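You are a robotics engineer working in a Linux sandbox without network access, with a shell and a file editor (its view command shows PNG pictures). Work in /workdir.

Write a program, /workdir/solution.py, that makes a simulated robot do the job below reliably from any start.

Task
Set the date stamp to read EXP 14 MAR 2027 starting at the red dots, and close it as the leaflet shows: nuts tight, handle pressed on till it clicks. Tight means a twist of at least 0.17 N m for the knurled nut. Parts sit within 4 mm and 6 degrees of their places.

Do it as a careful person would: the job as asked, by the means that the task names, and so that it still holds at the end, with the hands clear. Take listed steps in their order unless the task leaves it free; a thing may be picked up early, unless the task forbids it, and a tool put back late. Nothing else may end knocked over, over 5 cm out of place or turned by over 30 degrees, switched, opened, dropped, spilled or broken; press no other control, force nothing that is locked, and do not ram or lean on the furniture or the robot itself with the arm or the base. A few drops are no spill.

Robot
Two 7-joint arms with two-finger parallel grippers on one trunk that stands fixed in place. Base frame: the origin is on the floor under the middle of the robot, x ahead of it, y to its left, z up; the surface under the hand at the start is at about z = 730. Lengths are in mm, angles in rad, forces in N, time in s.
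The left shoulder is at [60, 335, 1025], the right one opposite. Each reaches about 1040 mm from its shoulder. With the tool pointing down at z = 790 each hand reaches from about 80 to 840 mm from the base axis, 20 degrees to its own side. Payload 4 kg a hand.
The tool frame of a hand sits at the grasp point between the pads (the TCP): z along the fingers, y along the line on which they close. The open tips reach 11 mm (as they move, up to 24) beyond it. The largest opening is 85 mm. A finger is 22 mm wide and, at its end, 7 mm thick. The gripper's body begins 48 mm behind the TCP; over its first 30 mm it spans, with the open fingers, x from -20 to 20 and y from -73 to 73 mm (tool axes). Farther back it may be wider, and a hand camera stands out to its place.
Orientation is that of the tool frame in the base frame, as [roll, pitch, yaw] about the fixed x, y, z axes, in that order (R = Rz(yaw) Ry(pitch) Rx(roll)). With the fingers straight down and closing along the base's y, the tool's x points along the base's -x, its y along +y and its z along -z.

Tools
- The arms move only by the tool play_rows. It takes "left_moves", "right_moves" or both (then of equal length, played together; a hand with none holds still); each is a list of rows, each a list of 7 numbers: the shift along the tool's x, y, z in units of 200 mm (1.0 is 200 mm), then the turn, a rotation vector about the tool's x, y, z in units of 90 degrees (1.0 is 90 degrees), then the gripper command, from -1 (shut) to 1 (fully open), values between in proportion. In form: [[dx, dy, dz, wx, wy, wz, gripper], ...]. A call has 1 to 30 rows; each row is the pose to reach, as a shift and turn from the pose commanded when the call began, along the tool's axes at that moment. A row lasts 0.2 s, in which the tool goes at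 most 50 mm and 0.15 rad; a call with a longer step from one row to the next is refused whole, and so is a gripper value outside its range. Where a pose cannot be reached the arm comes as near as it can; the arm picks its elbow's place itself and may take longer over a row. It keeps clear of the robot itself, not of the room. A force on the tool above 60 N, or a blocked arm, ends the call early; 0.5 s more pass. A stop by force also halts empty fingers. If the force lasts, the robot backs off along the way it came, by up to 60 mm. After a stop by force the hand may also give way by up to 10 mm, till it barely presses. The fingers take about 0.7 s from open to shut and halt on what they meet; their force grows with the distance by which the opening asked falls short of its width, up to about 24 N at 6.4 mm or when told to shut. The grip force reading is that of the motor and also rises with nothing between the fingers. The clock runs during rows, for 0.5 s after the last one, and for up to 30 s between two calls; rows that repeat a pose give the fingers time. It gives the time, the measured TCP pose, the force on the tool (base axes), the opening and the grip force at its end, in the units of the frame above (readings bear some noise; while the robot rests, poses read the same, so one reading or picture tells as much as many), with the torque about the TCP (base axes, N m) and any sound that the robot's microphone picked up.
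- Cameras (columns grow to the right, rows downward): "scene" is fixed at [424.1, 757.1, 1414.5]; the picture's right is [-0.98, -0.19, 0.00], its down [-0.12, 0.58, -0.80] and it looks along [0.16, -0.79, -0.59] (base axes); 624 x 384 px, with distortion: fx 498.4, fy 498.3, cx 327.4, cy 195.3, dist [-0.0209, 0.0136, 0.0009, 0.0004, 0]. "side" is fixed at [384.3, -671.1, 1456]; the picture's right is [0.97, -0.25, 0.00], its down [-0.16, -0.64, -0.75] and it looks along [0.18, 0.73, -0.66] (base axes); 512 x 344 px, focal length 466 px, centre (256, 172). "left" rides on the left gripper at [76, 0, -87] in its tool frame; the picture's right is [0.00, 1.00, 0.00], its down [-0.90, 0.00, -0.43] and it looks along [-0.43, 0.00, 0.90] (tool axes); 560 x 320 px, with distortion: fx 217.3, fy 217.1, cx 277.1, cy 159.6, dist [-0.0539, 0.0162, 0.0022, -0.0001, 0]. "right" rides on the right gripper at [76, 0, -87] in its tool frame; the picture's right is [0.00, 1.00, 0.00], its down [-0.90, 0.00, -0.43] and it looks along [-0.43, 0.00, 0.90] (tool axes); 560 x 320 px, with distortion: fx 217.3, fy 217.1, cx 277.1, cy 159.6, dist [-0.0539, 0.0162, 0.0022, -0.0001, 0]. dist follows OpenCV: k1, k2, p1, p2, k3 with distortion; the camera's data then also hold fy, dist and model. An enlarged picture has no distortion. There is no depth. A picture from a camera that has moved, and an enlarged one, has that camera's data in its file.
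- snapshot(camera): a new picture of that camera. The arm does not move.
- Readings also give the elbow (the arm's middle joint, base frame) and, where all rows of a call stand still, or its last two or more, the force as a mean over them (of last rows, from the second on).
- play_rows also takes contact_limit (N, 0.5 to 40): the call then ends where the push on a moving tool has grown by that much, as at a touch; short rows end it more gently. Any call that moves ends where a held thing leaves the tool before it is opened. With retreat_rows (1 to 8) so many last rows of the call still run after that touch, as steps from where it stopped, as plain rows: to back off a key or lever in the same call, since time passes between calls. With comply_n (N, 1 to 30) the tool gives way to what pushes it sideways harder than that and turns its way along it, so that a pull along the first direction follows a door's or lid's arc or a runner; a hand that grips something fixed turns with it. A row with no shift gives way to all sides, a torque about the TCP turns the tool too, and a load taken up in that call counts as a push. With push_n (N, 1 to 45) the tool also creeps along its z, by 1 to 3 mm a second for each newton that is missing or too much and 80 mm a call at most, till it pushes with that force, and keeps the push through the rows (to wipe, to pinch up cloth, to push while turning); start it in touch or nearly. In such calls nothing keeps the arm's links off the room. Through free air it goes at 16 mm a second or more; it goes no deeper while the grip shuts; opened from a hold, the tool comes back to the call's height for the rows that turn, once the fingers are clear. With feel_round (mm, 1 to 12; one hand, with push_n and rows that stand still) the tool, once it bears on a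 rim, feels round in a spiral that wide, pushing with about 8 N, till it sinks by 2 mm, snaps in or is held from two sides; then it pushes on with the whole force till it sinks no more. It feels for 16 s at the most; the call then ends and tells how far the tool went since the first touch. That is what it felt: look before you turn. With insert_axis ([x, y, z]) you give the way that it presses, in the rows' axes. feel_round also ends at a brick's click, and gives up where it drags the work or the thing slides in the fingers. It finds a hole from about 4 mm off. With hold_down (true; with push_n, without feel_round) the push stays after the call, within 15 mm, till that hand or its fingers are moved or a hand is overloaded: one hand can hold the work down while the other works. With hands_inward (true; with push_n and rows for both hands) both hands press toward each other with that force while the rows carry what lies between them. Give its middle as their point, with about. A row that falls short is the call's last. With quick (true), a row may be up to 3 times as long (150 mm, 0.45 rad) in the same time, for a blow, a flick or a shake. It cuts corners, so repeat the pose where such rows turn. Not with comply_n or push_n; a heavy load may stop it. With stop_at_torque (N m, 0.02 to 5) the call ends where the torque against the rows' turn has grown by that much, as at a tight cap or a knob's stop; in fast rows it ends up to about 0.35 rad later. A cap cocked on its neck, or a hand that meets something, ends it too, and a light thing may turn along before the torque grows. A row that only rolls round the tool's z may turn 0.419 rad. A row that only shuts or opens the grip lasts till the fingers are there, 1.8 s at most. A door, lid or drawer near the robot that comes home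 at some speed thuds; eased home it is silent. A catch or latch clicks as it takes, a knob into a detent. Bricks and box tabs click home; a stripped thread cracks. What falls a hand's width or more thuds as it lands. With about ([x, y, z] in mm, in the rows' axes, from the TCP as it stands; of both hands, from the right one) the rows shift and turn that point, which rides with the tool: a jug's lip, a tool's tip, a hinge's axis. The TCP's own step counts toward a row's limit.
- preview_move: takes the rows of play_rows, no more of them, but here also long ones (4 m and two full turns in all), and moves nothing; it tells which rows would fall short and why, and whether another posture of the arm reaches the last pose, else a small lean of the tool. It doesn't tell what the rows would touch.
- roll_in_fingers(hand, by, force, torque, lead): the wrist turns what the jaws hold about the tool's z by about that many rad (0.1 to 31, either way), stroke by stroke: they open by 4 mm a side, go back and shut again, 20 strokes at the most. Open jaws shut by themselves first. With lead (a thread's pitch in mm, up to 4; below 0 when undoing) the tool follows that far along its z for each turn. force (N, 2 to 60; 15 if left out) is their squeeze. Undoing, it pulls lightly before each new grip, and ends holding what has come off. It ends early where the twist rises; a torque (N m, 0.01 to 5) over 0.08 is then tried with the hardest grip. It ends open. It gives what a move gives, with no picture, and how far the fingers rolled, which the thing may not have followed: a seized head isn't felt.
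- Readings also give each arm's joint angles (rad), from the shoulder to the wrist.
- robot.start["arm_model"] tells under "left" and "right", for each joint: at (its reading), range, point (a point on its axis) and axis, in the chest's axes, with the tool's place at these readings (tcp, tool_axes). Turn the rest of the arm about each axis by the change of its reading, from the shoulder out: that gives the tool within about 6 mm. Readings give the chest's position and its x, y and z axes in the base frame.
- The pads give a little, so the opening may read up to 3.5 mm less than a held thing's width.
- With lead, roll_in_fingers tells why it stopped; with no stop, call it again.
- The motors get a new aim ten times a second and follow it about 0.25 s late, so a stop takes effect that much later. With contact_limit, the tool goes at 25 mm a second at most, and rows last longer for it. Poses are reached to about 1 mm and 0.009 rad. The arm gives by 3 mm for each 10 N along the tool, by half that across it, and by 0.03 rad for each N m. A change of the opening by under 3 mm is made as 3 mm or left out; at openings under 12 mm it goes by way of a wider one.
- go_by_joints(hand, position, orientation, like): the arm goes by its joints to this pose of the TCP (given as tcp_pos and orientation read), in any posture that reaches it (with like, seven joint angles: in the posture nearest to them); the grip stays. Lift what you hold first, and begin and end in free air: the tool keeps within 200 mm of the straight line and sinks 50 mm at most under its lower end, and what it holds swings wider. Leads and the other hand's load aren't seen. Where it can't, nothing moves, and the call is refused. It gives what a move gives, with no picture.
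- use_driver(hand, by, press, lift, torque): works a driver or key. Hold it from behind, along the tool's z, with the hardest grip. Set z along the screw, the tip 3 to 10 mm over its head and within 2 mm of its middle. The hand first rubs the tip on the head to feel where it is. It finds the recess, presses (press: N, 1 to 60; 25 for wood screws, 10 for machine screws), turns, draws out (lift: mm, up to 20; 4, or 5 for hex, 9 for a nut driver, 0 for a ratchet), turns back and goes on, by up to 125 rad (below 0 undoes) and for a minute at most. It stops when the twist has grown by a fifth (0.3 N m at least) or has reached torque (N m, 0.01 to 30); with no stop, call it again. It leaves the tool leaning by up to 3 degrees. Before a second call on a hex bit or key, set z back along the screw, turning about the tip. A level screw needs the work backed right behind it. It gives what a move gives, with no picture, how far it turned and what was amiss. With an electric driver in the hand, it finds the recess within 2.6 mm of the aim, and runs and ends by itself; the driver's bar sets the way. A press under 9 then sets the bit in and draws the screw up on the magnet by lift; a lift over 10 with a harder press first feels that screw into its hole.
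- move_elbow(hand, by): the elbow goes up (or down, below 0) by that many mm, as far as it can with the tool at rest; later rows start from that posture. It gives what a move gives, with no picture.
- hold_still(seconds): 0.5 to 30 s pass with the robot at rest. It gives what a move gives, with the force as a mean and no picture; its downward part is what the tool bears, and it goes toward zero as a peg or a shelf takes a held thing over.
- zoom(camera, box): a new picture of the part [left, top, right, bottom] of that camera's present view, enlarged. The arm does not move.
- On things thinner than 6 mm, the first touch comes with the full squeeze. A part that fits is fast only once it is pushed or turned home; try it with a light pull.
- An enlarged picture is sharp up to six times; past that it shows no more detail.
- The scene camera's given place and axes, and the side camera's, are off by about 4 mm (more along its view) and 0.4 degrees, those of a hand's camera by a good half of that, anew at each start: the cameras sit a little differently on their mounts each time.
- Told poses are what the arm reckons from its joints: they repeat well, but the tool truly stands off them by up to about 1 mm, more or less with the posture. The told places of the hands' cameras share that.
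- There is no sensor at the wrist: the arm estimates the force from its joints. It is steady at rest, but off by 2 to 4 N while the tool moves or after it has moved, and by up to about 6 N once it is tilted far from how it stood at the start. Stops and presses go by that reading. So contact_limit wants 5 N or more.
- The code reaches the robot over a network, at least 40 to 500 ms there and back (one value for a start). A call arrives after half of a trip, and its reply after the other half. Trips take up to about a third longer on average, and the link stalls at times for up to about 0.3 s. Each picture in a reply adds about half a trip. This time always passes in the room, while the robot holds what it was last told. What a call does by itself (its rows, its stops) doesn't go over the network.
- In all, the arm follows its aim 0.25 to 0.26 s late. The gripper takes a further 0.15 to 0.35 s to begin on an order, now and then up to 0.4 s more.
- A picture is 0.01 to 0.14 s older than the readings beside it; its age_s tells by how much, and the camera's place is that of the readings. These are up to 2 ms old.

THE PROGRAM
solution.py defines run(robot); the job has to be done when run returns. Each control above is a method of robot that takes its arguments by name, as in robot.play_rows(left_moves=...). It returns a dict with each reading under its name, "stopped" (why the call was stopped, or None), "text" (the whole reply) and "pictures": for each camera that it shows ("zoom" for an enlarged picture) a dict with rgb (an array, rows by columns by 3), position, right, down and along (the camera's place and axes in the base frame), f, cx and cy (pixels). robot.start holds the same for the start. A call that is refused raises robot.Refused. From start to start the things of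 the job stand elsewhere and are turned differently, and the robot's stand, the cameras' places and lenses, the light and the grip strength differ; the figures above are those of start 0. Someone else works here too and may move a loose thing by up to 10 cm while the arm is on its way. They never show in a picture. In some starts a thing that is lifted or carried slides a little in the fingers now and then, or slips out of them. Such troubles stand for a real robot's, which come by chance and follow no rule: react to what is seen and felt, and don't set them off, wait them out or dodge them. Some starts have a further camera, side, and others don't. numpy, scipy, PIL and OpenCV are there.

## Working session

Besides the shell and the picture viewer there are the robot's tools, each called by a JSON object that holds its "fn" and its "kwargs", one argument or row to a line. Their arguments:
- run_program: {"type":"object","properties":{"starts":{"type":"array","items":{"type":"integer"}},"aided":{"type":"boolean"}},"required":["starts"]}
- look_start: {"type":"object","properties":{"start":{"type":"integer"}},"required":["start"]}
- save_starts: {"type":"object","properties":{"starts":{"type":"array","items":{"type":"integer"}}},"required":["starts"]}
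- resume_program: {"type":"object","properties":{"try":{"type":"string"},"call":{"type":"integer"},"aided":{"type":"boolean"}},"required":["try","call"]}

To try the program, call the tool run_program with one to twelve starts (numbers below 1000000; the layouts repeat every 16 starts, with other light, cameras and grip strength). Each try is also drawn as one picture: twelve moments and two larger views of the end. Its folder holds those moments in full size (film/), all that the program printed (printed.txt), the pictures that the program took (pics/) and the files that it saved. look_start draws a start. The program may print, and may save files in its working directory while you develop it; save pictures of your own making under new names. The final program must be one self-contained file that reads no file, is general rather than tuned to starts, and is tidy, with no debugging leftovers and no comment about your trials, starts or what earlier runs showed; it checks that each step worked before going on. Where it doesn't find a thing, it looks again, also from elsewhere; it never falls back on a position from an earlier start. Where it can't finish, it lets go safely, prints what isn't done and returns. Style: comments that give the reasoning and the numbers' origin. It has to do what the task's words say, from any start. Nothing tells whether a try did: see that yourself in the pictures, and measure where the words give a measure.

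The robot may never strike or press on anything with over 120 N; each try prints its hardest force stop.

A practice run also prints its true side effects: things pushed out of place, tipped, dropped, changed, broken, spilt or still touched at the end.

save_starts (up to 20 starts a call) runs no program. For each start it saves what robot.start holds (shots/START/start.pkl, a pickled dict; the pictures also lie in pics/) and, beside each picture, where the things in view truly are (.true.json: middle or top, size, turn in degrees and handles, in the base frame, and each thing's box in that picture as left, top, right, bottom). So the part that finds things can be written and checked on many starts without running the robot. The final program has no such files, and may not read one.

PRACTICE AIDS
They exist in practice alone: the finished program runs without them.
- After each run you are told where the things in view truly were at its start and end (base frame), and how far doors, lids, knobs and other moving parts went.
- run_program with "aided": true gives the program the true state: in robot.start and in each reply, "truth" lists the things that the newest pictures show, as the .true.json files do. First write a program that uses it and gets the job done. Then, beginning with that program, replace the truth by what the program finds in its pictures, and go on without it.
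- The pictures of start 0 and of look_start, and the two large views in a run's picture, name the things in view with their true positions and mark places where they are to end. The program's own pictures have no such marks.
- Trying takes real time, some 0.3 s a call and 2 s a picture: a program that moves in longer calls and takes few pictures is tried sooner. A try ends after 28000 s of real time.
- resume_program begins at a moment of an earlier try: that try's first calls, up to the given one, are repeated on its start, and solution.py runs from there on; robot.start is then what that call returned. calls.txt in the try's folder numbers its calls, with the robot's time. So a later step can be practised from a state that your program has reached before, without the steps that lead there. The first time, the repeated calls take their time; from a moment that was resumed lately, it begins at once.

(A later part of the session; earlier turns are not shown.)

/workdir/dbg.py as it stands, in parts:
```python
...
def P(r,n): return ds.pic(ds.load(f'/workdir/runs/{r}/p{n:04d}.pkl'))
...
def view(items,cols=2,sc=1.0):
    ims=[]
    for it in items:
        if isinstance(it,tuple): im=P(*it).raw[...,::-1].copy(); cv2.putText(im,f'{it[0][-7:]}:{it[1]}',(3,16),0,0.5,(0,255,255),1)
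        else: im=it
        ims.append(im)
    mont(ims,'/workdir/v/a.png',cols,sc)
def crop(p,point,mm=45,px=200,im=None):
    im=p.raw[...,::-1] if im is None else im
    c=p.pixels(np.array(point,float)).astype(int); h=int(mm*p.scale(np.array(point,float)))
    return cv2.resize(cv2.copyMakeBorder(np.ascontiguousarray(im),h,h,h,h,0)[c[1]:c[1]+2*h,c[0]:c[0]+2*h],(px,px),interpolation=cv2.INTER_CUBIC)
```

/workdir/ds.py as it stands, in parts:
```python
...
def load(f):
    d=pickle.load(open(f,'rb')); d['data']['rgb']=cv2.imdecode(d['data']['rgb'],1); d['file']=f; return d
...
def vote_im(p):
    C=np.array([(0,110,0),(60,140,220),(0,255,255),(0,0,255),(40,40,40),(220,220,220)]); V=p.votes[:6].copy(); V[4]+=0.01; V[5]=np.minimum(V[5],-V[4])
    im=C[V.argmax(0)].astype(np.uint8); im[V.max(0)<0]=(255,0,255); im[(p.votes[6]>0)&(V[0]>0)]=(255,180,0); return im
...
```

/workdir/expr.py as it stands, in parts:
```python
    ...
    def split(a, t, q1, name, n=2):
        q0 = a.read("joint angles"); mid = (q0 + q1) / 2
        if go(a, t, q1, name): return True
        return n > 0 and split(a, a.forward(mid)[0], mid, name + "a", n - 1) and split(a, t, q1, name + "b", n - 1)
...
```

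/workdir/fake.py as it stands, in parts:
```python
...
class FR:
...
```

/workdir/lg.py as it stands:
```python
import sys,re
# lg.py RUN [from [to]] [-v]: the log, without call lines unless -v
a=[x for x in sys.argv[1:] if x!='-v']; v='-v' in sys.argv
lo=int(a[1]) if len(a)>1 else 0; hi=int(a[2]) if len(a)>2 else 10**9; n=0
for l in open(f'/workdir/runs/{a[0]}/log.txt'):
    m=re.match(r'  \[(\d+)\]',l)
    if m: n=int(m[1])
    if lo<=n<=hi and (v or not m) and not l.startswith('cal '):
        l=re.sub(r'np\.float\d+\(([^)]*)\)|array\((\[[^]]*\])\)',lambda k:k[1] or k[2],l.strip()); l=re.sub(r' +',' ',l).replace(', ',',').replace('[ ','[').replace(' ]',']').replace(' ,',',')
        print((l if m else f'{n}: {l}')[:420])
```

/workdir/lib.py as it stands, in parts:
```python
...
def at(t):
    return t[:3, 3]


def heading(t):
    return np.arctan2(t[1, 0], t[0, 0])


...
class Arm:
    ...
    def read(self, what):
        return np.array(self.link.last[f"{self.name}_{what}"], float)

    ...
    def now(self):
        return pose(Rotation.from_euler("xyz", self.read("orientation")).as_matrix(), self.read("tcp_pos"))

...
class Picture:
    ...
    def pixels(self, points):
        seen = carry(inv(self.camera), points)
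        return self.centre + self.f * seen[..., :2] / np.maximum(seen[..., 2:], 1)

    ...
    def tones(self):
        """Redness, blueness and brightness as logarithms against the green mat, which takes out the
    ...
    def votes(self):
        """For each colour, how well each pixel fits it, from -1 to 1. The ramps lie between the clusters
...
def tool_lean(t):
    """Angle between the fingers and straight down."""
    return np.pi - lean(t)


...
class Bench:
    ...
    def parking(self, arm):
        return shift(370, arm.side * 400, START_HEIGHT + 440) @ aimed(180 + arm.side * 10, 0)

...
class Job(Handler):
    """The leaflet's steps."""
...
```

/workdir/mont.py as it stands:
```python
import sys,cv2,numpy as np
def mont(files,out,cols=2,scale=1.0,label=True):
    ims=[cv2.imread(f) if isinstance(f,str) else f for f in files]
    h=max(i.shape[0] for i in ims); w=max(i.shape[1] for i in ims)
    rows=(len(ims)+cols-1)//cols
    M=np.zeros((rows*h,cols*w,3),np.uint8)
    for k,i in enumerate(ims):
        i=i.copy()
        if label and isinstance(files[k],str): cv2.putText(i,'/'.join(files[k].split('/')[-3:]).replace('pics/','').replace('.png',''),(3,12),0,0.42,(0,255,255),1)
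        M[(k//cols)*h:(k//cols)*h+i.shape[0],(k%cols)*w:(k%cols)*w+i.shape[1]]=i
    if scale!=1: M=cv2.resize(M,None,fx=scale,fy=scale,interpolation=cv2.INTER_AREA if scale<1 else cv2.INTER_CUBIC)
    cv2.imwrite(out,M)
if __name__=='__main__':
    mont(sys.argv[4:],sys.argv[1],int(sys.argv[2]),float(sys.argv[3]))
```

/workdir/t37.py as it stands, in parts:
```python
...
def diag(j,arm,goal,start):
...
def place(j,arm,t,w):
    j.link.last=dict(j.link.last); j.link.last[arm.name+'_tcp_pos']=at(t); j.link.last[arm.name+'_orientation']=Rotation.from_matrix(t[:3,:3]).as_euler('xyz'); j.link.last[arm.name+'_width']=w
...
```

```bash
cd /workdir && cp -r src src_041 && python3 lg.py 041_start122 -v | cut -c1-260 | head -40; echo ------; python3 lg.py 041_start120 | cut -c1-400 | tail -40
```

```text
[1] 1.4 play_rows left p[481.5,253.4,1150.2] F[-1.5,0.8,0.7] T[-0.14,-0.15,-0.12] w85.0 g0.0
[2] 3.2 play_rows right p[494.5,-226.0,1150.1] F[0.3,0.0,-1.6] T[-0.08,0.21,-0.02] w85.0 g0.1
2: MISSED the left arm found no clear way to its parking place
[3] 4.3 play_rows left p[481.2,253.3,1149.9] F[-1.2,0.7,1.0] T[-0.22,-0.16,-0.05] w85.0 g0.0
[4] 5.5 play_rows right p[494.2,-225.6,1149.9] F[-0.2,0.1,-0.8] T[-0.1,0.1,-0.06] w85.0 g0.0
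4: MISSED the left arm found no clear way to its parking place
[5] 6.8 play_rows left p[481.1,253.3,1150.8] F[-1.1,0.7,0.9] T[-0.13,-0.2,-0.13] w85.0 g0.1
[6] 7.9 play_rows right p[494.2,-225.7,1149.9] F[-0.2,0.2,-0.9] T[-0.11,0.09,-0.05] w85.0 g0.0
6: MISSED the left arm found no clear way to its parking place
[7] 9.2 play_rows left p[481.2,253.1,1149.6] F[-0.8,1.3,1.0] T[-0.22,-0.17,-0.08] w85.0 g0.1
[8] 10.3 play_rows right p[494.2,-225.7,1150.6] F[-0.5,1.3,-1.3] T[-0.3,0.0,-0.04] w85.0 g0.0
8: MISSED the left arm found no clear way to its parking place
[9] 11.5 play_rows left p[481.2,253.1,1149.7] F[-0.9,1.2,1.0] T[-0.21,-0.17,-0.08] w85.0 g0.1
[10] 12.7 play_rows right p[494.2,-225.8,1150.5] F[-0.5,1.2,-1.1] T[-0.3,0.0,-0.05] w85.0 g0.0
10: MISSED the left arm found no clear way to its parking place
[11] 13.9 play_rows left p[481.3,253.4,1150.5] F[-0.7,1.7,0.8] T[-0.27,-0.2,-0.05] w85.0 g0.1
[12] 15.1 play_rows right p[494.4,-226.0,1149.4] F[-0.1,1.2,-0.2] T[-0.24,0.04,-0.06] w85.0 g0.2
12: MISSED the left arm found no clear way to its parking place
[13] 16.3 play_rows left p[481.2,253.3,1149.7] F[-0.8,1.7,1.1] T[-0.41,-0.19,-0.12] w85.0 g0.0
[14] 17.5 play_rows right p[494.3,-226.0,1150.5] F[0.2,0.8,-0.6] T[-0.18,0.01,-0.03] w85.0 g0.0
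14: MISSED the left arm found no clear way to its parking place
[15] 18.7 play_rows left p[481.1,253.3,1149.7] F[-0.8,1.7,1.0] T[-0.41,-0.19,-0.12] w85.0 g0.1
[16] 19.8 play_rows right p[494.2,-226.1,1150.1] F[-0.5,0.8,-0.1] T[-0.19,-0.08,0.01] w85.0 g0.1
16: MISSED the left arm found no clear way to its parking place
[17] 21.0 play_rows left p[481.2,253.3,1150.8] F[-0.8,1.6,1.0] T[-0.19,-0.05,0.0] w85.0 g0.0
[18] 22.2 play_rows right p[494.2,-226.1,1150.1] F[-0.4,0.7,-0.2] T[-0.18,-0.05,0.0] w85.0 g0.0
18: MISSED the left arm found no clear way to its parking place
[19] 23.4 play_rows left p[481.2,253.2,1149.9] F[-0.7,1.6,1.2] T[-0.31,-0.18,0.0] w85.0 g0.0
[20] 24.6 play_rows right p[494.2,-226.1,1150.1] F[-0.4,0.7,-0.2] T[-0.18,-0.05,0.0] w85.0 g0.0
20: MISSED the left arm found no clear way to its parking place
------
23: frame right [694.69 -24.87 760.74] -89.67 0.8876957494407158 [-0.65 -1.59 -1.11 1.46 -2.37 -0.42]
40: frame left [694.76 -25.52 761.07] -89.84 0.8884335154826958 [0.59 2.16 0.86 -4.96 1.05 -0.12]
72: stock 3[645,-265,759]/0:0.97 EXP[624,-117,759]/0:0.96 2[718,-304,759]/0:0.98 0[514,-166,759]/0:0.99 MAY[554,-190,759]/0:0.96 MAR[791,161,759]/0:0.97 5[565,10,759]/0:0.97 2[497,254,759]/0:0.97 7[579,189,759]/0:0.98 1[502,196,759]/0:0.98 handle[757,-254,758]/84:0.79 wedge[581,68,757]/0:0.32 nut[727,180,749]/0:0.83 nut[781,260,749]/0:0.85 plate[790,-25,748]/0:0.82
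72: == done 0 at call 72
74: stock MAY[556,-190,759]/0:0.99 EXP[625,-117,759]/0:0.99
74: pick EXP right [625. -116.8 759.4] [628.3 -113.5 788.] [-135. 10.] 38.0 [4.6 0. 28.6] 0.99
78: seen ([-0.24,1.03,0.],0.17,0.99)
81: seen ([-0.36,-0.55,0.],-0.06,0.99)
84: lift [0. 0. 50.] [0. 0. 0.]
88: held ([0.2,0.59,-0.],[0.,0.,0.],0.96)
89: local [0.49 0.23 0.] 0.82
94: seat [-0.16 0.19 0.2] [3.5 0. 0.]
95: slid [-1.26 -0.5 0.4]
98: check ([-1.71,-0.66,0.],0.99)
98: == done 1 at call 98
100: stock 1[503,197,759]/0:0.99 2[498,254,759]/0:0.99 7[579,189,759]/0:0.99
106: views ([502.8,197.,757.9],0,0.99) ([502.8,197.,757.9],0,0.99) ([502.8,197.,757.9],0,0.99)
106: flat [502.7 196.8 759.4]
106: pick 1 left [502.7 196.8 759.4] [498.2 200. 788.4] [-36. 0.] 38.0 [5.5 0. 29.] 0.57
110: seen ([0.73,-0.65,0.],-0.01,1.0)
113: seen ([-0.27,-0.04,0.],0.08,0.99)
115: lift [46. 0. 50.] [46. 0. 0.]
119: held ([-0.54,0.26,0.],[0.,0.,0.],0.98)
120: local [0.45 1.08 0.] 0.81
125: seat [0.15 0.64 0.3] [3.5 0. 0.]
126: slid [-1.36 0.36 0.3]
129: check ([-0.18,0.6,0.],0.99)
129: == done 2 at call 129
156: stock 2[499,255,759]/0:0.98 7[580,189,759]/0:0.99 MAR[792,161,759]/0:0.98 5[566,9,759]/0:0.97 0[516,-165,759]/0:0.99 2[719,-305,759]/0:0.98 MAY[556,-191,759]/0:0.97 3[645,-265,759]/0:0.98 handle[757,-255,758]/84:0.82 wedge[581,67,757]/0:0.76 nut[727,179,749]/0:0.89 nut[782,262,737]/0:0.75 tipped block[703,-368,738]/90:0.26 plate[790,-26,748]/0:0.72
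158: stock 2[717,-305,759]/0:0.99
158: MISSED the tipped block is not where it was
164: stock 2[718,-305,759]/0:0.98 3[645,-265,759]/0:0.96 handle[757,-254,758]/84:0.82
195: stock 3[645,-265,759]/0:0.95 2[718,-304,759]/0:0.98 MAY[555,-190,759]/0:0.97 0[515,-165,759]/0:0.99 5[565,9,759]/0:0.96 MAR[791,160,759]/0:0.98 2[497,255,759]/0:0.97 7[579,189,759]/0:0.98 handle[757,-254,758]/84:0.80 wedge[582,68,757]/0:0.42 nut[727,179,749]/0:0.81 nut[781,260,749]/0:0.83 plate[790,-25,748]/0:0.82
222: stock 7[580,190,759]/0:0.99 2[498,255,759]/0:0.98 MAR[793,161,759]/0:0.98 5[565,10,759]/0:0.99 0[515,-166,759]/0:0.99 2[718,-306,759]/0:0.98 3[645,-265,759]/0:0.99 MAY[555,-191,759]/0:0.98 handle[757,-257,758]/84:0.57 wedge[583,71,754]/90:0.27 nut[728,179,749]/0:0.83 nut[782,259,749]/0:0.86 plate[790,-26,748]/0:0.77
251: stock 3[645,-265,759]/0:0.96 2[717,-304,759]/0:0.98 0[514,-166,759]/0:0.99 MAY[554,-190,759]/0:0.97 MAR[791,160,759]/0:0.97 5[564,10,759]/0:0.97 7[579,189,759]/0:0.98 2[497,254,759]/0:0.97 handle[757,-254,758]/84:0.79 nut[727,179,749]/0:0.81 nut[781,259,749]/0:0.86 plate[790,-24,748]/0:0.79
280: stock 2[498,254,759]/0:0.98 7[580,189,759]/0:0.99 MAR[793,161,759]/0:0.98 5[566,10,759]/0:0.98 0[515,-165,759]/0:0.99 MAY[555,-190,759]/0:0.98 3[645,-264,759]/0:0.95 2[718,-304,759]/0:0.98 handle[757,-254,758]/84:0.80 wedge[581,67,757]/180:0.25 nut[781,260,749]/0:0.89 nut[727,179,749]/0:0.88 plate[790,-26,748]/0:0.79
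309: stock 3[645,-265,759]/0:0.95 2[717,-305,759]/0:0.98 0[514,-166,759]/0:0.99 MAY[554,-190,759]/0:0.96 5[564,10,759]/0:0.97 7[579,188,759]/0:0.98 MAR[791,160,759]/0:0.97 handle[757,-254,758]/84:0.79 wedge[580,68,757]/0:0.27 nut[726,179,749]/0:0.80 nut[781,259,749]/0:0.82 plate[790,-24,748]/0:0.77
```

```bash
cd /workdir && cat dbg.py lg.py ed.py t42.py build.py; ls runs/041_start122 runs/041_start122/pics
```

```text
import ds,lib,cv2,numpy as np
from lib import *
from mont import mont
np.set_printoptions(suppress=True,precision=2,linewidth=170)
def P(r,n): return ds.pic(ds.load(f'/workdir/runs/{r}/p{n:04d}.pkl'))
def show(p,edges,t,reach=1.5,hiders=(),crop=None,up=3):
    pts,found,across=p.match(edges,t,reach,hiders); im=cv2.resize(p.raw[...,::-1],None,fx=up,fy=up,interpolation=cv2.INTER_CUBIC)
    px=p.pixels(carry(t,pts))
    for a,b in zip(px,found):
        cv2.circle(im,tuple(np.rint((a+.5)*up-.5).astype(int).tolist()),1,(255,255,0),-1); cv2.circle(im,tuple(np.rint((b+.5)*up-.5).astype(int).tolist()),1,(0,0,255),-1)
    if crop:
        c=(p.pixels(at(t))*up).astype(int); h=int(crop*p.scale(at(t))*up); im=cv2.copyMakeBorder(im,h,h,h,h,0)[c[1]:c[1]+2*h,c[0]:c[0]+2*h]; im=cv2.resize(im,(400,400),interpolation=cv2.INTER_AREA)
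    return im
def resid(p,edges,t,reach=1.5,hiders=()):
    """mean offset, in mm in the part's own axes, of found edge per straight edge"""
    pts,found,across=p.match(edges,t,reach,hiders); m=((p.pixels(carry(t,pts))-found)*across).sum(1)
    return pts,m
import fake,glob
def job(run,k=None):
    n=int(run.split('start')[1])%16
    f=sorted(glob.glob(f'/workdir/runs/{run}/ck*.pkl'))[-1] if k is None else f'/workdir/runs/{run}/ck{k:02d}.pkl'
    j,done=restore(fake.FR(n),f); return j,done
def view(items,cols=2,sc=1.0):
    ims=[]
    for it in items:
        if isinstance(it,tuple): im=P(*it).raw[...,::-1].copy(); cv2.putText(im,f'{it[0][-7:]}:{it[1]}',(3,16),0,0.5,(0,255,255),1)
        else: im=it
        ims.append(im)
    mont(ims,'/workdir/v/a.png',cols,sc)
def crop(p,point,mm=45,px=200,im=None):
    im=p.raw[...,::-1] if im is None else im
    c=p.pixels(np.array(point,float)).astype(int); h=int(mm*p.scale(np.array(point,float)))
    return cv2.resize(cv2.copyMakeBorder(np.ascontiguousarray(im),h,h,h,h,0)[c[1]:c[1]+2*h,c[0]:c[0]+2*h],(px,px),interpolation=cv2.INTER_CUBIC)
import sys,re
# lg.py RUN [from [to]] [-v]: the log, without call lines unless -v
a=[x for x in sys.argv[1:] if x!='-v']; v='-v' in sys.argv
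lo=int(a[1]) if len(a)>1 else 0; hi=int(a[2]) if len(a)>2 else 10**9; n=0
for l in open(f'/workdir/runs/{a[0]}/log.txt'):
    m=re.match(r'  \[(\d+)\]',l)
    if m: n=int(m[1])
    if lo<=n<=hi and (v or not m) and not l.startswith('cal '):
        l=re.sub(r'np\.float\d+\(([^)]*)\)|array\((\[[^]]*\])\)',lambda k:k[1] or k[2],l.strip()); l=re.sub(r' +',' ',l).replace(', ',',').replace('[ ','[').replace(' ]',']').replace(' ,',',')
        print((l if m else f'{n}: {l}')[:420])
def sub(f,*pairs):
    f='/workdir/src/'+[n for n in __import__('os').listdir('/workdir/src') if n.startswith(f)][0]
    s=open(f).read()
    for a,b in zip(pairs[::2],pairs[1::2]):
        assert s.count(a)==1,(f,a,s.count(a)); s=s.replace(a,b)
    open(f,'w').write(s)
def cut(f,a,b,new):
    """replace from the start of a up to the start of b (None = end)"""
    f='/workdir/src/'+[n for n in __import__('os').listdir('/workdir/src') if n.startswith(f)][0]
    s=open(f).read(); assert s.count(a)==1,(f,a,s.count(a)); i=s.index(a); j=len(s) if b is None else s.index(b,i+1)
    open(f,'w').write(s[:i]+new+s[j:])
from t37 import *
import time
def rs(j,arm,goal,q):
    j.link.last[arm.name+'_joint angles']=q; t0=time.time(); r=next(j.routes(arm,goal),None); print(r and [at(t).round() for t,_ in r],round(time.time()-t0,2))
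j=Job(fake.FR(108%16)); arm=j.arms[0]; j.frame=shift(624.14,-3.61,761.17)@turn(Z,rad(.19))
place(j,arm,P('040_start108',22).tool,85.3); rs(j,arm,j.parking(arm),arm.posture(arm.now))
j,_=job('040_start110'); arm=j.arms[0]; t=P('040_start110',890).tool; t[:3,3]=(669.4,81.7,864.9); place(j,arm,t,44.5)
j.things=[x for x in j.things if x.kind is not HANDLE]; j.fitted.append(Thing(HANDLE,j.frame@shift(z=61)))
pt=carry(j.frame,(0,0,95.5)); away=np.degrees(np.arctan2(*(pt-arm.shoulder)[1::-1])); goal=raised(backed(shift(*pt)@aimed(away+180,0),24.5),25)
rs(j,arm,goal,arm.posture(arm.now)); place(j,arm,raised(t,50),44.5); rs(j,arm,goal,arm.posture(arm.now))
import glob,sys,re
final='final' in sys.argv
src=''.join(open(f).read() for f in sorted(glob.glob('/workdir/src/[0-9]*.py')))
if final:
    src=re.sub(r'#DBG<\n.*?#DBG>\n','',src,flags=re.S)
    src=''.join(l for l in src.splitlines(True) if not l.rstrip().endswith('#DBG'))
src=src.replace('  #FINAL','') if final else ''.join(l for l in src.splitlines(True) if '#FINAL' not in l)
open('/workdir/lib.py','w').write(src)
extra=[a for a in sys.argv[1:] if a.endswith('.py')]
for e in extra: src+='\n'+open(e).read()
open('/workdir/solution.py','w').write(src.rstrip()+'\n')
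runs/041_start122:
calls.txt
film
film.png
log.txt
pics
printed.txt
solution.py

runs/041_start122/pics:
000_left.json
000_left.png
000_right.json
000_right.png
000_scene.json
000_scene.png
000_side.json
000_side.png
```

```bash
cd /workdir && cat t37.py fake.py ds.py; python3 - <<'E'
from dbg import *
view([('041_start120',157-1+0)] if False else [('041_start120',n) for n in sorted(int(f[-8:-4]) for f in glob.glob('runs/041_start120/p0*.pkl')) if 150<=n<=164],3,0.8)
E
```

```text
from dbg import *
import fake
def diag(j,arm,goal,start):
    boxes=j.skyline()
    def above(t,by):
        inward=unit((arm.shoulder-at(t))*(1,1,0))
        return next((h for back in range(0,200,20) if arm.stretch(h:=shift(*back*inward+by*Z)@t)<REACH-10),t)
    room=lambda q: clearance(arm.outline(q,arm.width),boxes)
    which=lambda q: int(np.argmin([clearance(arm.outline(q,arm.width),[b]) for b in boxes]))
    P_=dict(now=arm.now,up=above(arm.now,50),high=above(arm.now,150),park=j.parking(arm),high_over=above(goal,150),over=above(goal,50),goal=goal)
    Q={k:arm.posture(t) for k,t in P_.items()}
    for k,q in Q.items(): print(k,at(P_[k]).round(),round(arm.stretch(P_[k])),None if q is None else (q.round(2),round(room(q)),which(q)))
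    for a,b in (('now','goal'),('now','up'),('up','goal'),('up','over'),('now','high'),('high','high_over'),('high','park')):
        if Q[a] is not None and Q[b] is not None: print(a,b,[round(room(q)) for q in np.linspace(Q[a],Q[b],14)])
def place(j,arm,t,w):
    j.link.last=dict(j.link.last); j.link.last[arm.name+'_tcp_pos']=at(t); j.link.last[arm.name+'_orientation']=Rotation.from_matrix(t[:3,:3]).as_euler('xyz'); j.link.last[arm.name+'_width']=w
if __name__=='__main__':
    j=Job(fake.FR(108%16)); arm=j.arms[0]; j.frame=shift(624.14,-3.61,761.17)@turn(Z,rad(.19))
    place(j,arm,P('040_start108',22).tool,85.3); print(np.degrees([heading(arm.now),tool_lean(arm.now)])); diag(j,arm,j.parking(arm),None)
    j,_=job('040_start110'); arm=j.arms[0]; t=P('040_start110',890).tool; t[:3,3]=(669.4,81.7,864.9); place(j,arm,t,44.5)
    j.things=[x for x in j.things if x.kind is not HANDLE]; j.fitted.append(Thing(HANDLE,j.frame@shift(z=61)))
    pt=carry(j.frame,(0,0,95.5)); away=np.degrees(np.arctan2(*(pt-arm.shoulder)[1::-1]))
    print(np.degrees([heading(arm.now),tool_lean(arm.now)])); diag(j,arm,raised(backed(shift(*pt)@aimed(away+180,0),24.5),25),None)
    print(arm.limits)
import pickle,numpy as np
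from scipy.spatial.transform import Rotation as R
class FR:
    class Refused(Exception): pass
    def __init__(s,n): s.start=pickle.load(open(f'/workdir/shots/{n}/start.pkl','rb'))
import pickle,glob,cv2,numpy as np
def load(f):
    d=pickle.load(open(f,'rb')); d['data']['rgb']=cv2.imdecode(d['data']['rgb'],1); d['file']=f; return d
def run(r): return [load(f) for f in sorted(glob.glob(f'/workdir/runs/{r}/p0*.pkl'))]
if __name__=='__main__':
    import sys; from mont import mont
    r,a,b,cols,sc=sys.argv[1],int(sys.argv[2]),int(sys.argv[3]),int(sys.argv[4]),float(sys.argv[5])
    ims=[]
    for f in sorted(glob.glob(f'/workdir/runs/{r}/p0*.pkl')):
        n=int(f[-8:-4])
        if a<=n<=b:
            im=load(f)['data']['rgb'][...,::-1].copy(); cv2.putText(im,str(n),(3,20),0,0.7,(0,255,255),2); ims.append(im)
    mont(ims,'v/a.png',cols,sc); print(len(ims))
RUNS=['010_start2','010_start3']+[f'011_start{k}' for k in (4,5,6,7,8,10,12,13)]
class FA:
    def __init__(s,name,mount=None): s.name=name; s.mount=np.eye(4) if mount is None else mount
def pic(d,arm=None):
    import lib
    a=arm or FA(d['hand'],d['mount']); a.now=d["tool"]; a.width=d["opening"]; p=lib.Picture(d['data'],a); p.raw=d['data']['rgb']; p.file=d['file']; p.n=int(d['file'][-8:-4]); p.truth=d['truth']; p.opening=d['opening']; return p
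def truth(r): return pickle.load(open(f'/workdir/runs/{r}/truth.pkl','rb'))
def vote_im(p):
    C=np.array([(0,110,0),(60,140,220),(0,255,255),(0,0,255),(40,40,40),(220,220,220)]); V=p.votes[:6].copy(); V[4]+=0.01; V[5]=np.minimum(V[5],-V[4])
    im=C[V.argmax(0)].astype(np.uint8); im[V.max(0)<0]=(255,0,255); im[(p.votes[6]>0)&(V[0]>0)]=(255,180,0); return im
def draw(p,things,im=None):
    import lib
    im=p.raw[...,::-1].copy() if im is None else im
    for th in things:
        for b in (th.boxes() if hasattr(th,'boxes') else [th]):
            c=lib.shell(-b.half,b.half,1e4); u=p.pixels(lib.carry(b.pose,c))
            if abs(u).max()>3000: continue
            for i in range(8):
                for j in range(i):
                    if (c[i]!=c[j]).sum()==1: cv2.line(im,tuple((u[i]*8).astype(int).tolist()),tuple((u[j]*8).astype(int).tolist()),(255,255,0),1,cv2.LINE_AA,3)
    return im
```

View /workdir/v/a.png

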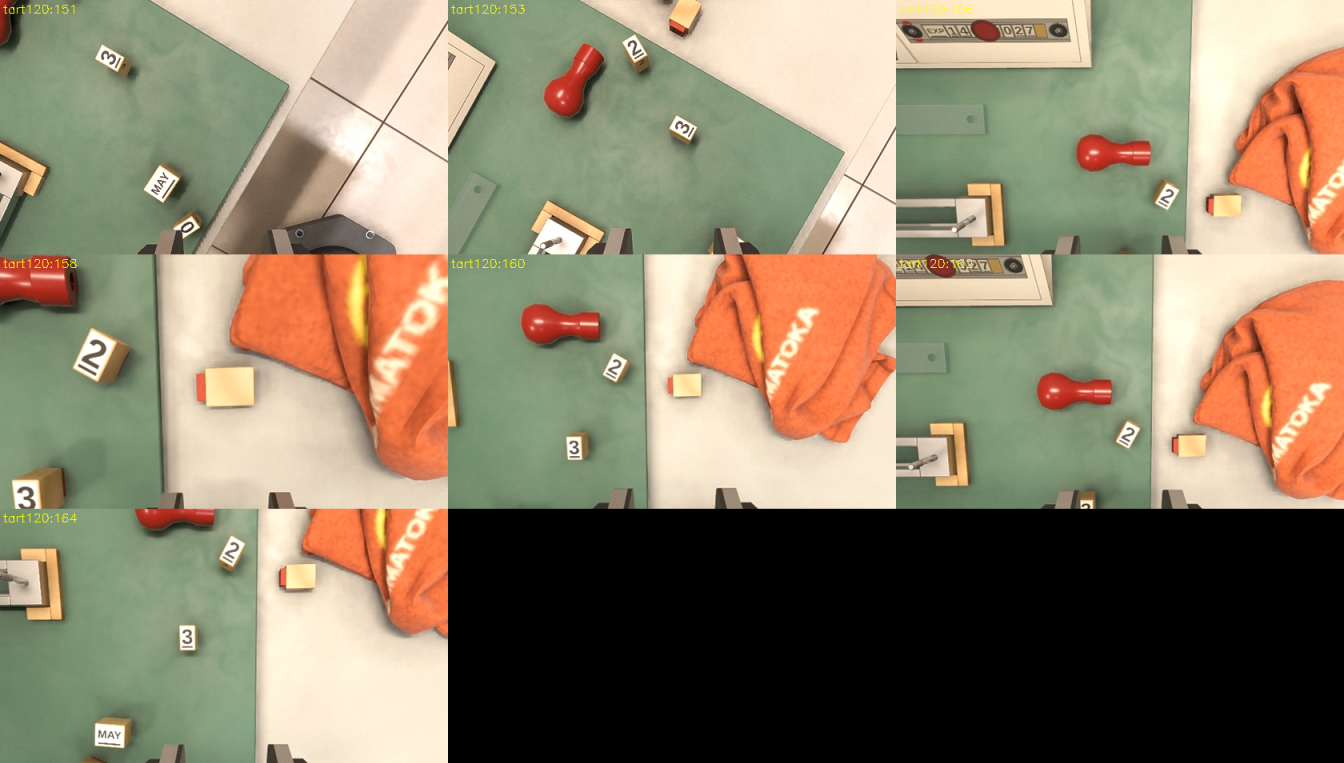

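{"fn": "save_starts", "kwargs": {
  "starts": [122]
}}

```text
shots/122: start.pkl, pics/000_scene.true.json, pics/000_right.true.json, pics/000_left.true.json, pics/000_side.true.json
```

```bash
cd /workdir && python3 - <<'E'
from dbg import *
ims=[]
for n in (156,158,160,164):
    p=P('041_start120',n); pt=(702,-368,744)
    ims+=[crop(p,pt,45,260),crop(p,pt,45,260,ds.vote_im(p))]
    for name,q in (('top',(702,-372,744)),('table',(690,-400,730)),('mat',(690,-310,742)),('foot',(702,-353,742))):
        u=p.pixels(np.array(q,float)).astype(int); print(n,name,p.rgb[u[1],u[0]],p.tones[u[1],u[0]],p.votes[:,u[1],u[0]])
view(ims,4,1)
E
python3 - <<'E'
import sys; sys.path.insert(0,'/workdir')
from t37 import *
j=Job(fake.FR(122)); arm=j.arms[0]; print(at(arm.start), arm.read('joint angles'), np.degrees([heading(arm.start),tool_lean(arm.start)]))
t=arm.now.copy(); t[2,3]=1150; place(j,arm,t,85.3); diag(j,arm,j.parking(arm),None)
E
```

```text
156 top [254.74 216.71 142.03] [ 0.3  -0.19  0.33] [-1.    0.82 -1.   -1.   -1.   -1.   -1.   -1.  ]
156 table [245.72 226.67 200.54] [0.22 0.11 0.38] [-1. -1.  0. -1. -1. -1.  1.  1.]
156 mat [127.79 151.24 119.28] [-0.02 -0.   -0.02] [ 1. -1. -1. -1. -1. -1. -1. -1.]
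156 foot [209.34  90.9   66.85] [ 0.95 -0.07 -0.51] [-1. -1. -1.  1. -1. -1. -1. -1.]
158 top [254.43 219.95 155.91] [ 0.29 -0.11  0.41] [-1.   -0.26 -1.   -1.   -1.   -1.   -0.76 -1.  ]
158 table [240.23 222.86 198.45] [0.23 0.12 0.42] [-1. -1.  0. -1. -1. -1.  1.  1.]
158 mat [122.81 146.52 113.92] [-0.02 -0.01  0.01] [ 1. -1. -1. -1. -1. -1. -1. -1.]
158 foot [240.77 102.68  74.5 ] [ 0.98 -0.08 -0.33] [-1. -1. -1.  1. -1. -1. -1. -1.]
160 top [254.53 224.69 159.37] [ 0.28 -0.1   0.38] [-1.   -0.31 -1.   -1.   -1.   -1.   -0.69 -1.  ]
160 table [243.9  226.03 201.32] [0.24 0.12 0.39] [-1. -1.  0. -1. -1. -1.  1.  1.]
160 mat [130.43 152.99 121.02] [0.01 0.01 0.01] [ 1.   -1.   -1.   -1.   -1.   -1.   -1.   -0.87]
160 foot [222.34 125.34  99.33] [ 0.72  0.01 -0.19] [-1.   -1.   -1.    0.27 -1.   -1.   -1.   -0.7 ]
164 top [254.73 227.19 160.36] [ 0.28 -0.11  0.39] [-1.   -0.24 -1.   -1.   -1.   -1.   -0.78 -1.  ]
164 table [244.02 226.29 201.03] [0.24 0.12 0.39] [-1. -1.  0. -1. -1. -1.  1.  1.]
164 mat [136.   158.79 125.91] [0.01 0.01 0.04] [ 1.   -1.   -1.   -1.   -1.   -1.   -1.   -0.72]
164 foot [239.22 106.78  79.93] [ 0.95 -0.04 -0.34] [-1. -1. -1.  1. -1. -1. -1. -1.]
[ 481.   253.7 1041. ] [ 2.46 -0.82  1.46  1.55  0.82  1.66  2.19] [-179.91    0.15]
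now [ 481.  254. 1150.] 609 (array([-0.4 ,  0.4 , -0.95,  1.18,  0.33,  1.71,  2.67]), 81, 1)
up [ 481.  254. 1200.] 645 (array([-0.33,  0.42, -0.95,  0.98,  0.36,  1.88,  2.68]), 88, 1)
high [ 461.  257. 1300.] 712 None
park [ 370.  400. 1170.] 555 (array([-0.52,  0.02, -0.3 ,  1.44,  0.01,  1.68,  0.04]), 59, 1)
high_over [ 370.  400. 1320.] 683 None
over [ 370.  400. 1220.] 597 (array([-0.51,  0.05, -0.3 ,  1.26,  0.01,  1.84,  0.04]), 59, 1)
goal [ 370.  400. 1170.] 555 (array([-0.52,  0.02, -0.3 ,  1.44,  0.01,  1.68,  0.04]), 59, 1)
now goal [81, 84, 87, 91, 95, 100, 104, 109, 114, 111, 91, 77, 68, 59]
now up [81, 81, 82, 82, 83, 83, 84, 84, 85, 85, 86, 87, 87, 88]
up goal [88, 90, 92, 95, 98, 102, 105, 110, 114, 114, 94, 79, 69, 59]
up over [88, 90, 92, 94, 97, 101, 104, 108, 112, 112, 92, 78, 69, 59]
```

View /workdir/v/a.png

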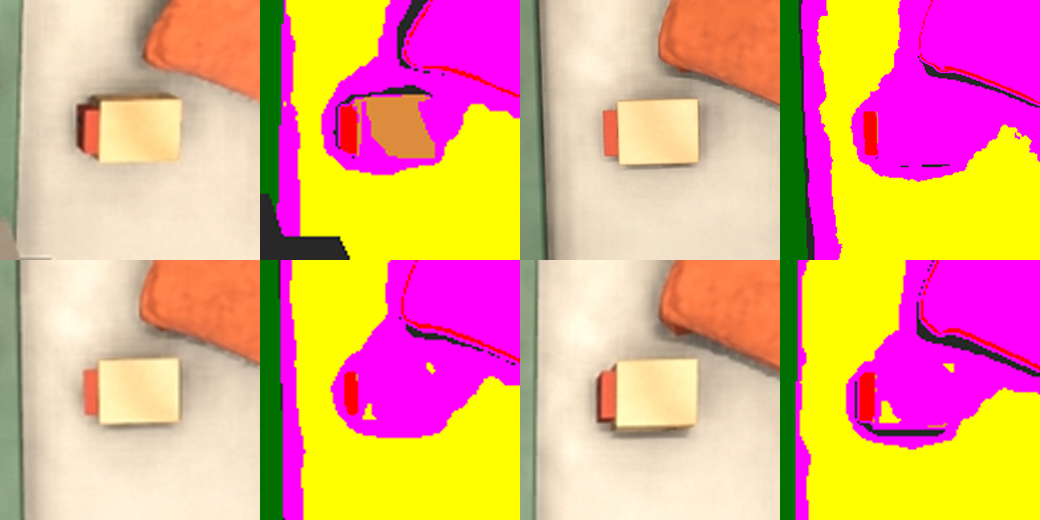

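```bash
cd /workdir && python3 - <<'E'
import pickle,glob,numpy as np
np.set_printoptions(suppress=True,precision=2,linewidth=170)
for f in sorted(glob.glob('shots/*/start.pkl'),key=lambda f:int(f.split('/')[1])):
    s=pickle.load(open(f,'rb')); print(f.split('/')[1],np.array(s['left_joint angles']),np.array(s['right_joint angles']))
print(np.array(s['arm_model']['left']['range']).T, np.array(s['arm_model']['right']['range']).T)
print(np.array(s['arm_model']['left']['point']), np.array(s['arm_model']['left']['axis']), s['left_elbow'],s['left_tcp_pos'])
E
grep -h "go_by_joints" runs/0[34]*_start*/calls.txt | head -3; head -5 runs/041_start116/calls.txt
```

```text
0 [-0.07  0.5  -0.64  1.36  0.29  1.38  2.57] [-0.48  0.53 -1.15  1.39  0.48  1.53  2.5 ]
1 [-0.5   0.44 -1.02  1.47  0.38  1.44  2.62] [-0.39  0.58 -1.07  1.47  0.51  1.4   2.44]
2 [-0.73  0.09  0.04  1.64 -0.    1.42 -2.37] [-0.18  0.56 -0.82  1.44  0.41  1.32  2.48]
3 [-0.23  0.46 -0.78  1.36  0.32  1.45  2.6 ] [-0.16  0.3  -0.79  1.46  0.21  1.47  2.51]
4 [-0.01  0.32 -0.62  1.52  0.19  1.36  2.52] [-0.41  0.59 -1.05  1.56  0.53  1.3   2.42]
5 [-0.05  0.29 -0.64  1.46  0.17  1.45  2.55] [-0.48  0.59 -1.    1.51  0.51  1.31  2.57]
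6 [-0.02  0.25 -0.54  1.51  0.13  1.41  2.61] [-0.37  0.54 -0.96  1.53  0.45  1.31  2.5 ]
7 [-0.23  0.47 -0.7   1.56  0.31  1.23  2.62] [-0.16  0.31 -0.78  1.53  0.22  1.39  2.51]
8 [-0.1   0.36 -0.43  1.51  0.15  1.31  2.8 ] [-0.34  0.59 -0.99  1.52  0.5   1.31  2.44]
9 [-0.4   0.37 -0.84  1.4   0.27  1.49  2.72] [-0.02  0.6  -0.7   1.35  0.38  1.33  2.45]
10 [-0.16  0.37 -0.48  1.59  0.18  1.23  2.79] [-0.29  0.56 -0.94  1.45  0.45  1.36  2.47]
11 [-0.07  0.48 -0.59  1.44  0.27  1.3   2.61] [-0.43  0.5  -1.03  1.44  0.43  1.44  2.53]
12 [-0.06  0.33 -0.37  1.43  0.12  1.41  2.83] [-0.58  0.64 -1.26  1.61  0.62  1.35  2.38]
13 [ 0.09  0.32 -0.52  1.42  0.16  1.44  2.52] [-0.53  0.69 -1.06  1.41  0.6   1.39  2.6 ]
14 [-0.11  0.53 -0.69  1.43  0.34  1.3   2.53] [-0.56  0.59 -1.27  1.47  0.56  1.49  2.43]
15 [-0.43  0.35 -1.13  1.5   0.32  1.49  2.44] [-0.19  0.57 -0.84  1.45  0.43  1.31  2.46]
122 [ 2.46 -0.82  1.46  1.55  0.82  1.66  2.19] [-0.41  0.58 -1.04  1.54  0.51  1.32  2.45]
[[-3.05 -2.2  -3.05  0.03 -3.05 -2.04 -3.05]
 [ 3.05  2.2   3.05  2.53  3.05  2.04  3.05]] [[-3.05 -2.2  -3.05  0.03 -3.05 -2.04 -3.05]
 [ 3.05  2.2   3.05  2.53  3.05  2.04  3.05]]
[[  60.   330.  -128.4]
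 [  63.4  325.8    0. ]
 [ 187.2  417.1  143.7]
 [ 303.2  511.2  291.9]
 [ 419.8  340.   315.9]
 [ 480.9  254.   325.7]
 [ 480.9  253.7  158.3]] [[ 0.    0.   -1.  ]
 [ 0.63 -0.78  0.  ]
 [ 0.57  0.46  0.68]
 [ 0.6   0.34 -0.73]
 [ 0.58 -0.81  0.09]
 [ 0.81  0.58  0.  ]
 [ 0.   -0.   -1.  ]] [303.0, 511.0, 1317.2] [481.0, 253.7, 1041.0]
3 10.0 s go_by_joints
4 18.0 s go_by_joints
5 20.8 s go_by_joints
1 1.2 s play_rows
2 2.5 s play_rows
3 10.3 s go_by_joints
4 18.4 s go_by_joints
5 21.3 s go_by_joints
```

{"fn": "save_starts", "kwargs": {
  "starts": [900,901,902,903,904,905,906,907,908,909,910,911,912,913,914,915,916,917,918,919]
}}

```text
shots/900: start.pkl, pics/000_scene.true.json, pics/000_right.true.json, pics/000_left.true.json, pics/000_side.true.json
shots/901: start.pkl, pics/000_scene.true.json, pics/000_right.true.json, pics/000_left.true.json, pics/000_side.true.json
shots/902: start.pkl, pics/000_scene.true.json, pics/000_right.true.json, pics/000_left.true.json, pics/000_side.true.json
shots/903: start.pkl, pics/000_scene.true.json, pics/000_right.true.json, pics/000_left.true.json, pics/000_side.true.json
shots/904: start.pkl, pics/000_scene.true.json, pics/000_right.true.json, pics/000_left.true.json, pics/000_side.true.json
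shots/905: start.pkl, pics/000_scene.true.json, pics/000_right.true.json, pics/000_left.true.json, pics/000_side.true.json
shots/906: start.pkl, pics/000_scene.true.json, pics/000_right.true.json, pics/000_left.true.json, pics/000_side.true.json
shots/907: start.pkl, pics/000_scene.true.json, pics/000_right.true.json, pics/000_left.true.json, pics/000_side.true.json
shots/908: start.pkl, pics/000_scene.true.json, pics/000_right.true.json, pics/000_left.true.json, pics/000_side.true.json
shots/909: start.pkl, pics/000_scene.true.json, pics/000_right.true.json, pics/000_left.true.json, pics/000_side.true.json
shots/910: start.pkl, pics/000_scene.true.json, pics/000_right.true.json, pics/000_left.true.json, pics/000_side.true.json
shots/911: start.pkl, pics/000_scene.true.json, pics/000_right.true.json, pics/000_left.true.json, pics/000_side.true.json
shots/912: start.pkl, pics/000_scene.true.json, pics/000_right.true.json, pics/000_left.true.json, pics/000_side.true.json
shots/913: start.pkl, pics/000_scene.true.json, pics/000_right.true.json, pics/000_left.true.json, pics/000_side.true.json
shots/914: start.pkl, pics/000_scene.true.json, pics/000_right.true.json, pics/000_left.true.json, pics/000_side.true.json
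shots/915: start.pkl, pics/000_scene.true.json, pics/000_right.true.json, pics/000_left.true.json, pics/000_side.true.json
shots/916: start.pkl, pics/000_scene.true.json, pics/000_right.true.json, pics/000_left.true.json, pics/000_side.true.json
shots/917: start.pkl, pics/000_scene.true.json, pics/000_right.true.json, pics/000_left.true.json, pics/000_side.true.json
shots/918: start.pkl, pics/000_scene.true.json, pics/000_right.true.json, pics/000_left.true.json, pics/000_side.true.json
shots/919: start.pkl, pics/000_scene.true.json, pics/000_right.true.json, pics/000_left.true.json, pics/000_side.true.json
```

{"fn": "save_starts", "kwargs": {
  "starts": [920,921,922,923,924,925,926,927,928,929,930,931,932,933,934,935,936,937,938,939]
}}

```text
shots/920: start.pkl, pics/000_scene.true.json, pics/000_right.true.json, pics/000_left.true.json, pics/000_side.true.json
shots/921: start.pkl, pics/000_scene.true.json, pics/000_right.true.json, pics/000_left.true.json, pics/000_side.true.json
shots/922: start.pkl, pics/000_scene.true.json, pics/000_right.true.json, pics/000_left.true.json, pics/000_side.true.json
shots/923: start.pkl, pics/000_scene.true.json, pics/000_right.true.json, pics/000_left.true.json, pics/000_side.true.json
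shots/924: start.pkl, pics/000_scene.true.json, pics/000_right.true.json, pics/000_left.true.json, pics/000_side.true.json
shots/925: start.pkl, pics/000_scene.true.json, pics/000_right.true.json, pics/000_left.true.json, pics/000_side.true.json
shots/926: start.pkl, pics/000_scene.true.json, pics/000_right.true.json, pics/000_left.true.json, pics/000_side.true.json
shots/927: start.pkl, pics/000_scene.true.json, pics/000_right.true.json, pics/000_left.true.json, pics/000_side.true.json
shots/928: start.pkl, pics/000_scene.true.json, pics/000_right.true.json, pics/000_left.true.json, pics/000_side.true.json
shots/929: start.pkl, pics/000_scene.true.json, pics/000_right.true.json, pics/000_left.true.json, pics/000_side.true.json
shots/930: start.pkl, pics/000_scene.true.json, pics/000_right.true.json, pics/000_left.true.json, pics/000_side.true.json
shots/931: start.pkl, pics/000_scene.true.json, pics/000_right.true.json, pics/000_left.true.json, pics/000_side.true.json
shots/932: start.pkl, pics/000_scene.true.json, pics/000_right.true.json, pics/000_left.true.json, pics/000_side.true.json
shots/933: start.pkl, pics/000_scene.true.json, pics/000_right.true.json, pics/000_left.true.json, pics/000_side.true.json
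shots/934: start.pkl, pics/000_scene.true.json, pics/000_right.true.json, pics/000_left.true.json, pics/000_side.true.json
shots/935: start.pkl, pics/000_scene.true.json, pics/000_right.true.json, pics/000_left.true.json, pics/000_side.true.json
shots/936: start.pkl, pics/000_scene.true.json, pics/000_right.true.json, pics/000_left.true.json, pics/000_side.true.json
shots/937: start.pkl, pics/000_scene.true.json, pics/000_right.true.json, pics/000_left.true.json, pics/000_side.true.json
shots/938: start.pkl, pics/000_scene.true.json, pics/000_right.true.json, pics/000_left.true.json, pics/000_side.true.json
shots/939: start.pkl, pics/000_scene.true.json, pics/000_right.true.json, pics/000_left.true.json, pics/000_side.true.json
```

{"fn": "save_starts", "kwargs": {
  "starts": [940,941,942,943,944,945,946,947,948,949,950,951,952,953,954,955,956,957,958,959]
}}

```text
shots/940: start.pkl, pics/000_scene.true.json, pics/000_right.true.json, pics/000_left.true.json, pics/000_side.true.json
shots/941: start.pkl, pics/000_scene.true.json, pics/000_right.true.json, pics/000_left.true.json, pics/000_side.true.json
shots/942: start.pkl, pics/000_scene.true.json, pics/000_right.true.json, pics/000_left.true.json, pics/000_side.true.json
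shots/943: start.pkl, pics/000_scene.true.json, pics/000_right.true.json, pics/000_left.true.json, pics/000_side.true.json
shots/944: start.pkl, pics/000_scene.true.json, pics/000_right.true.json, pics/000_left.true.json, pics/000_side.true.json
shots/945: start.pkl, pics/000_scene.true.json, pics/000_right.true.json, pics/000_left.true.json, pics/000_side.true.json
shots/946: start.pkl, pics/000_scene.true.json, pics/000_right.true.json, pics/000_left.true.json, pics/000_side.true.json
shots/947: start.pkl, pics/000_scene.true.json, pics/000_right.true.json, pics/000_left.true.json, pics/000_side.true.json
shots/948: start.pkl, pics/000_scene.true.json, pics/000_right.true.json, pics/000_left.true.json, pics/000_side.true.json
shots/949: start.pkl, pics/000_scene.true.json, pics/000_right.true.json, pics/000_left.true.json, pics/000_side.true.json
shots/950: start.pkl, pics/000_scene.true.json, pics/000_right.true.json, pics/000_left.true.json, pics/000_side.true.json
shots/951: start.pkl, pics/000_scene.true.json, pics/000_right.true.json, pics/000_left.true.json, pics/000_side.true.json
shots/952: start.pkl, pics/000_scene.true.json, pics/000_right.true.json, pics/000_left.true.json, pics/000_side.true.json
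shots/953: start.pkl, pics/000_scene.true.json, pics/000_right.true.json, pics/000_left.true.json, pics/000_side.true.json
shots/954: start.pkl, pics/000_scene.true.json, pics/000_right.true.json, pics/000_left.true.json, pics/000_side.true.json
shots/955: start.pkl, pics/000_scene.true.json, pics/000_right.true.json, pics/000_left.true.json, pics/000_side.true.json
shots/956: start.pkl, pics/000_scene.true.json, pics/000_right.true.json, pics/000_left.true.json, pics/000_side.true.json
shots/957: start.pkl, pics/000_scene.true.json, pics/000_right.true.json, pics/000_left.true.json, pics/000_side.true.json
shots/958: start.pkl, pics/000_scene.true.json, pics/000_right.true.json, pics/000_left.true.json, pics/000_side.true.json
shots/959: start.pkl, pics/000_scene.true.json, pics/000_right.true.json, pics/000_left.true.json, pics/000_side.true.json
```

{"fn": "save_starts", "kwargs": {
  "starts": [106,90,74,58,42,26,962,978,994,970,986,963,964,965,966,967,968,969,971,972]
}}

```text
shots/106: start.pkl, pics/000_scene.true.json, pics/000_right.true.json, pics/000_left.true.json, pics/000_side.true.json
shots/90: start.pkl, pics/000_scene.true.json, pics/000_right.true.json, pics/000_left.true.json, pics/000_side.true.json
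shots/74: start.pkl, pics/000_scene.true.json, pics/000_right.true.json, pics/000_left.true.json, pics/000_side.true.json
shots/58: start.pkl, pics/000_scene.true.json, pics/000_right.true.json, pics/000_left.true.json, pics/000_side.true.json
shots/42: start.pkl, pics/000_scene.true.json, pics/000_right.true.json, pics/000_left.true.json, pics/000_side.true.json
shots/26: start.pkl, pics/000_scene.true.json, pics/000_right.true.json, pics/000_left.true.json, pics/000_side.true.json
shots/962: start.pkl, pics/000_scene.true.json, pics/000_right.true.json, pics/000_left.true.json, pics/000_side.true.json
shots/978: start.pkl, pics/000_scene.true.json, pics/000_right.true.json, pics/000_left.true.json, pics/000_side.true.json
shots/994: start.pkl, pics/000_scene.true.json, pics/000_right.true.json, pics/000_left.true.json, pics/000_side.true.json
shots/970: start.pkl, pics/000_scene.true.json, pics/000_right.true.json, pics/000_left.true.json, pics/000_side.true.json
shots/986: start.pkl, pics/000_scene.true.json, pics/000_right.true.json, pics/000_left.true.json, pics/000_side.true.json
shots/963: start.pkl, pics/000_scene.true.json, pics/000_right.true.json, pics/000_left.true.json, pics/000_side.true.json
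shots/964: start.pkl, pics/000_scene.true.json, pics/000_right.true.json, pics/000_left.true.json, pics/000_side.true.json
shots/965: start.pkl, pics/000_scene.true.json, pics/000_right.true.json, pics/000_left.true.json, pics/000_side.true.json
shots/966: start.pkl, pics/000_scene.true.json, pics/000_right.true.json, pics/000_left.true.json, pics/000_side.true.json
shots/967: start.pkl, pics/000_scene.true.json, pics/000_right.true.json, pics/000_left.true.json, pics/000_side.true.json
shots/968: start.pkl, pics/000_scene.true.json, pics/000_right.true.json, pics/000_left.true.json, pics/000_side.true.json
shots/969: start.pkl, pics/000_scene.true.json, pics/000_right.true.json, pics/000_left.true.json, pics/000_side.true.json
shots/971: start.pkl, pics/000_scene.true.json, pics/000_right.true.json, pics/000_left.true.json, pics/000_side.true.json
shots/972: start.pkl, pics/000_scene.true.json, pics/000_right.true.json, pics/000_left.true.json, pics/000_side.true.json
```

```bash
cd /workdir && python3 - <<'E'
import pickle,glob,numpy as np
np.set_printoptions(suppress=True,precision=2,linewidth=170)
Q=[];pos=[]
for f in sorted(glob.glob('shots/*/start.pkl'),key=lambda f:int(f.split('/')[1])):
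    s=pickle.load(open(f,'rb'))
    for h in ('left','right'):
        q=np.array(s[h+'_joint angles']); Q.append(q); pos.append(np.array(s[h+'_tcp_pos'])*(1,1 if h=='left' else -1,1))
        if abs(q[0]+.3)>.6 or q[1]<.1 or abs(q[2]+.8)>.7 or q[6]<2: print(f.split('/')[1],h,q,s[h+'_tcp_pos'],s[h+'_elbow'])
print(len(Q),np.percentile(Q,[0,5,50,95,100],axis=0),np.percentile(pos,[0,5,50,95,100],axis=0))
E
```

```text
2 left [-0.73  0.09  0.04  1.64 -0.    1.42 -2.37] [310.5, 572.1, 1086.2] [84.1, 359.1, 1443.9]
122 left [ 2.46 -0.82  1.46  1.55  0.82  1.66  2.19] [481.0, 253.7, 1041.0] [303.0, 511.0, 1317.2]
913 left [ 2.39 -0.74  1.42  1.47  0.75  1.75  2.27] [469.0, 274.1, 1088.5] [272.0, 513.0, 1339.1]
918 left [ 2.41 -0.79  1.42  1.52  0.78  1.71  2.23] [472.2, 268.6, 1066.7] [285.9, 518.0, 1326.1]
941 left [ 0.3   0.4  -0.38  1.36  0.15  1.41  2.46] [452.4, 85.2, 1055.2] [216.0, 287.1, 1412.9]
941 right [ 0.67  0.54  1.08  1.56 -0.48  1.34 -2.68] [513.4, -331.0, 999.5] [237.1, -199.9, 1384.0]
194 [[-0.76 -0.82 -1.49  1.31 -0.48  1.21 -2.68]
 [-0.59  0.24 -1.26  1.35  0.12  1.25  2.38]
 [-0.19  0.5  -0.79  1.46  0.35  1.39  2.51]
 [ 0.08  0.6  -0.42  1.56  0.6   1.53  2.75]
 [ 2.46  0.71  1.46  1.64  0.82  1.75  2.85]] [[ 310.5    85.2   984.5 ]
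 [ 418.92  139.73  988.12]
 [ 490.65  202.65 1035.45]
 [ 519.75  276.18 1089.31]
 [ 546.2   572.1  1093.7 ]]
```

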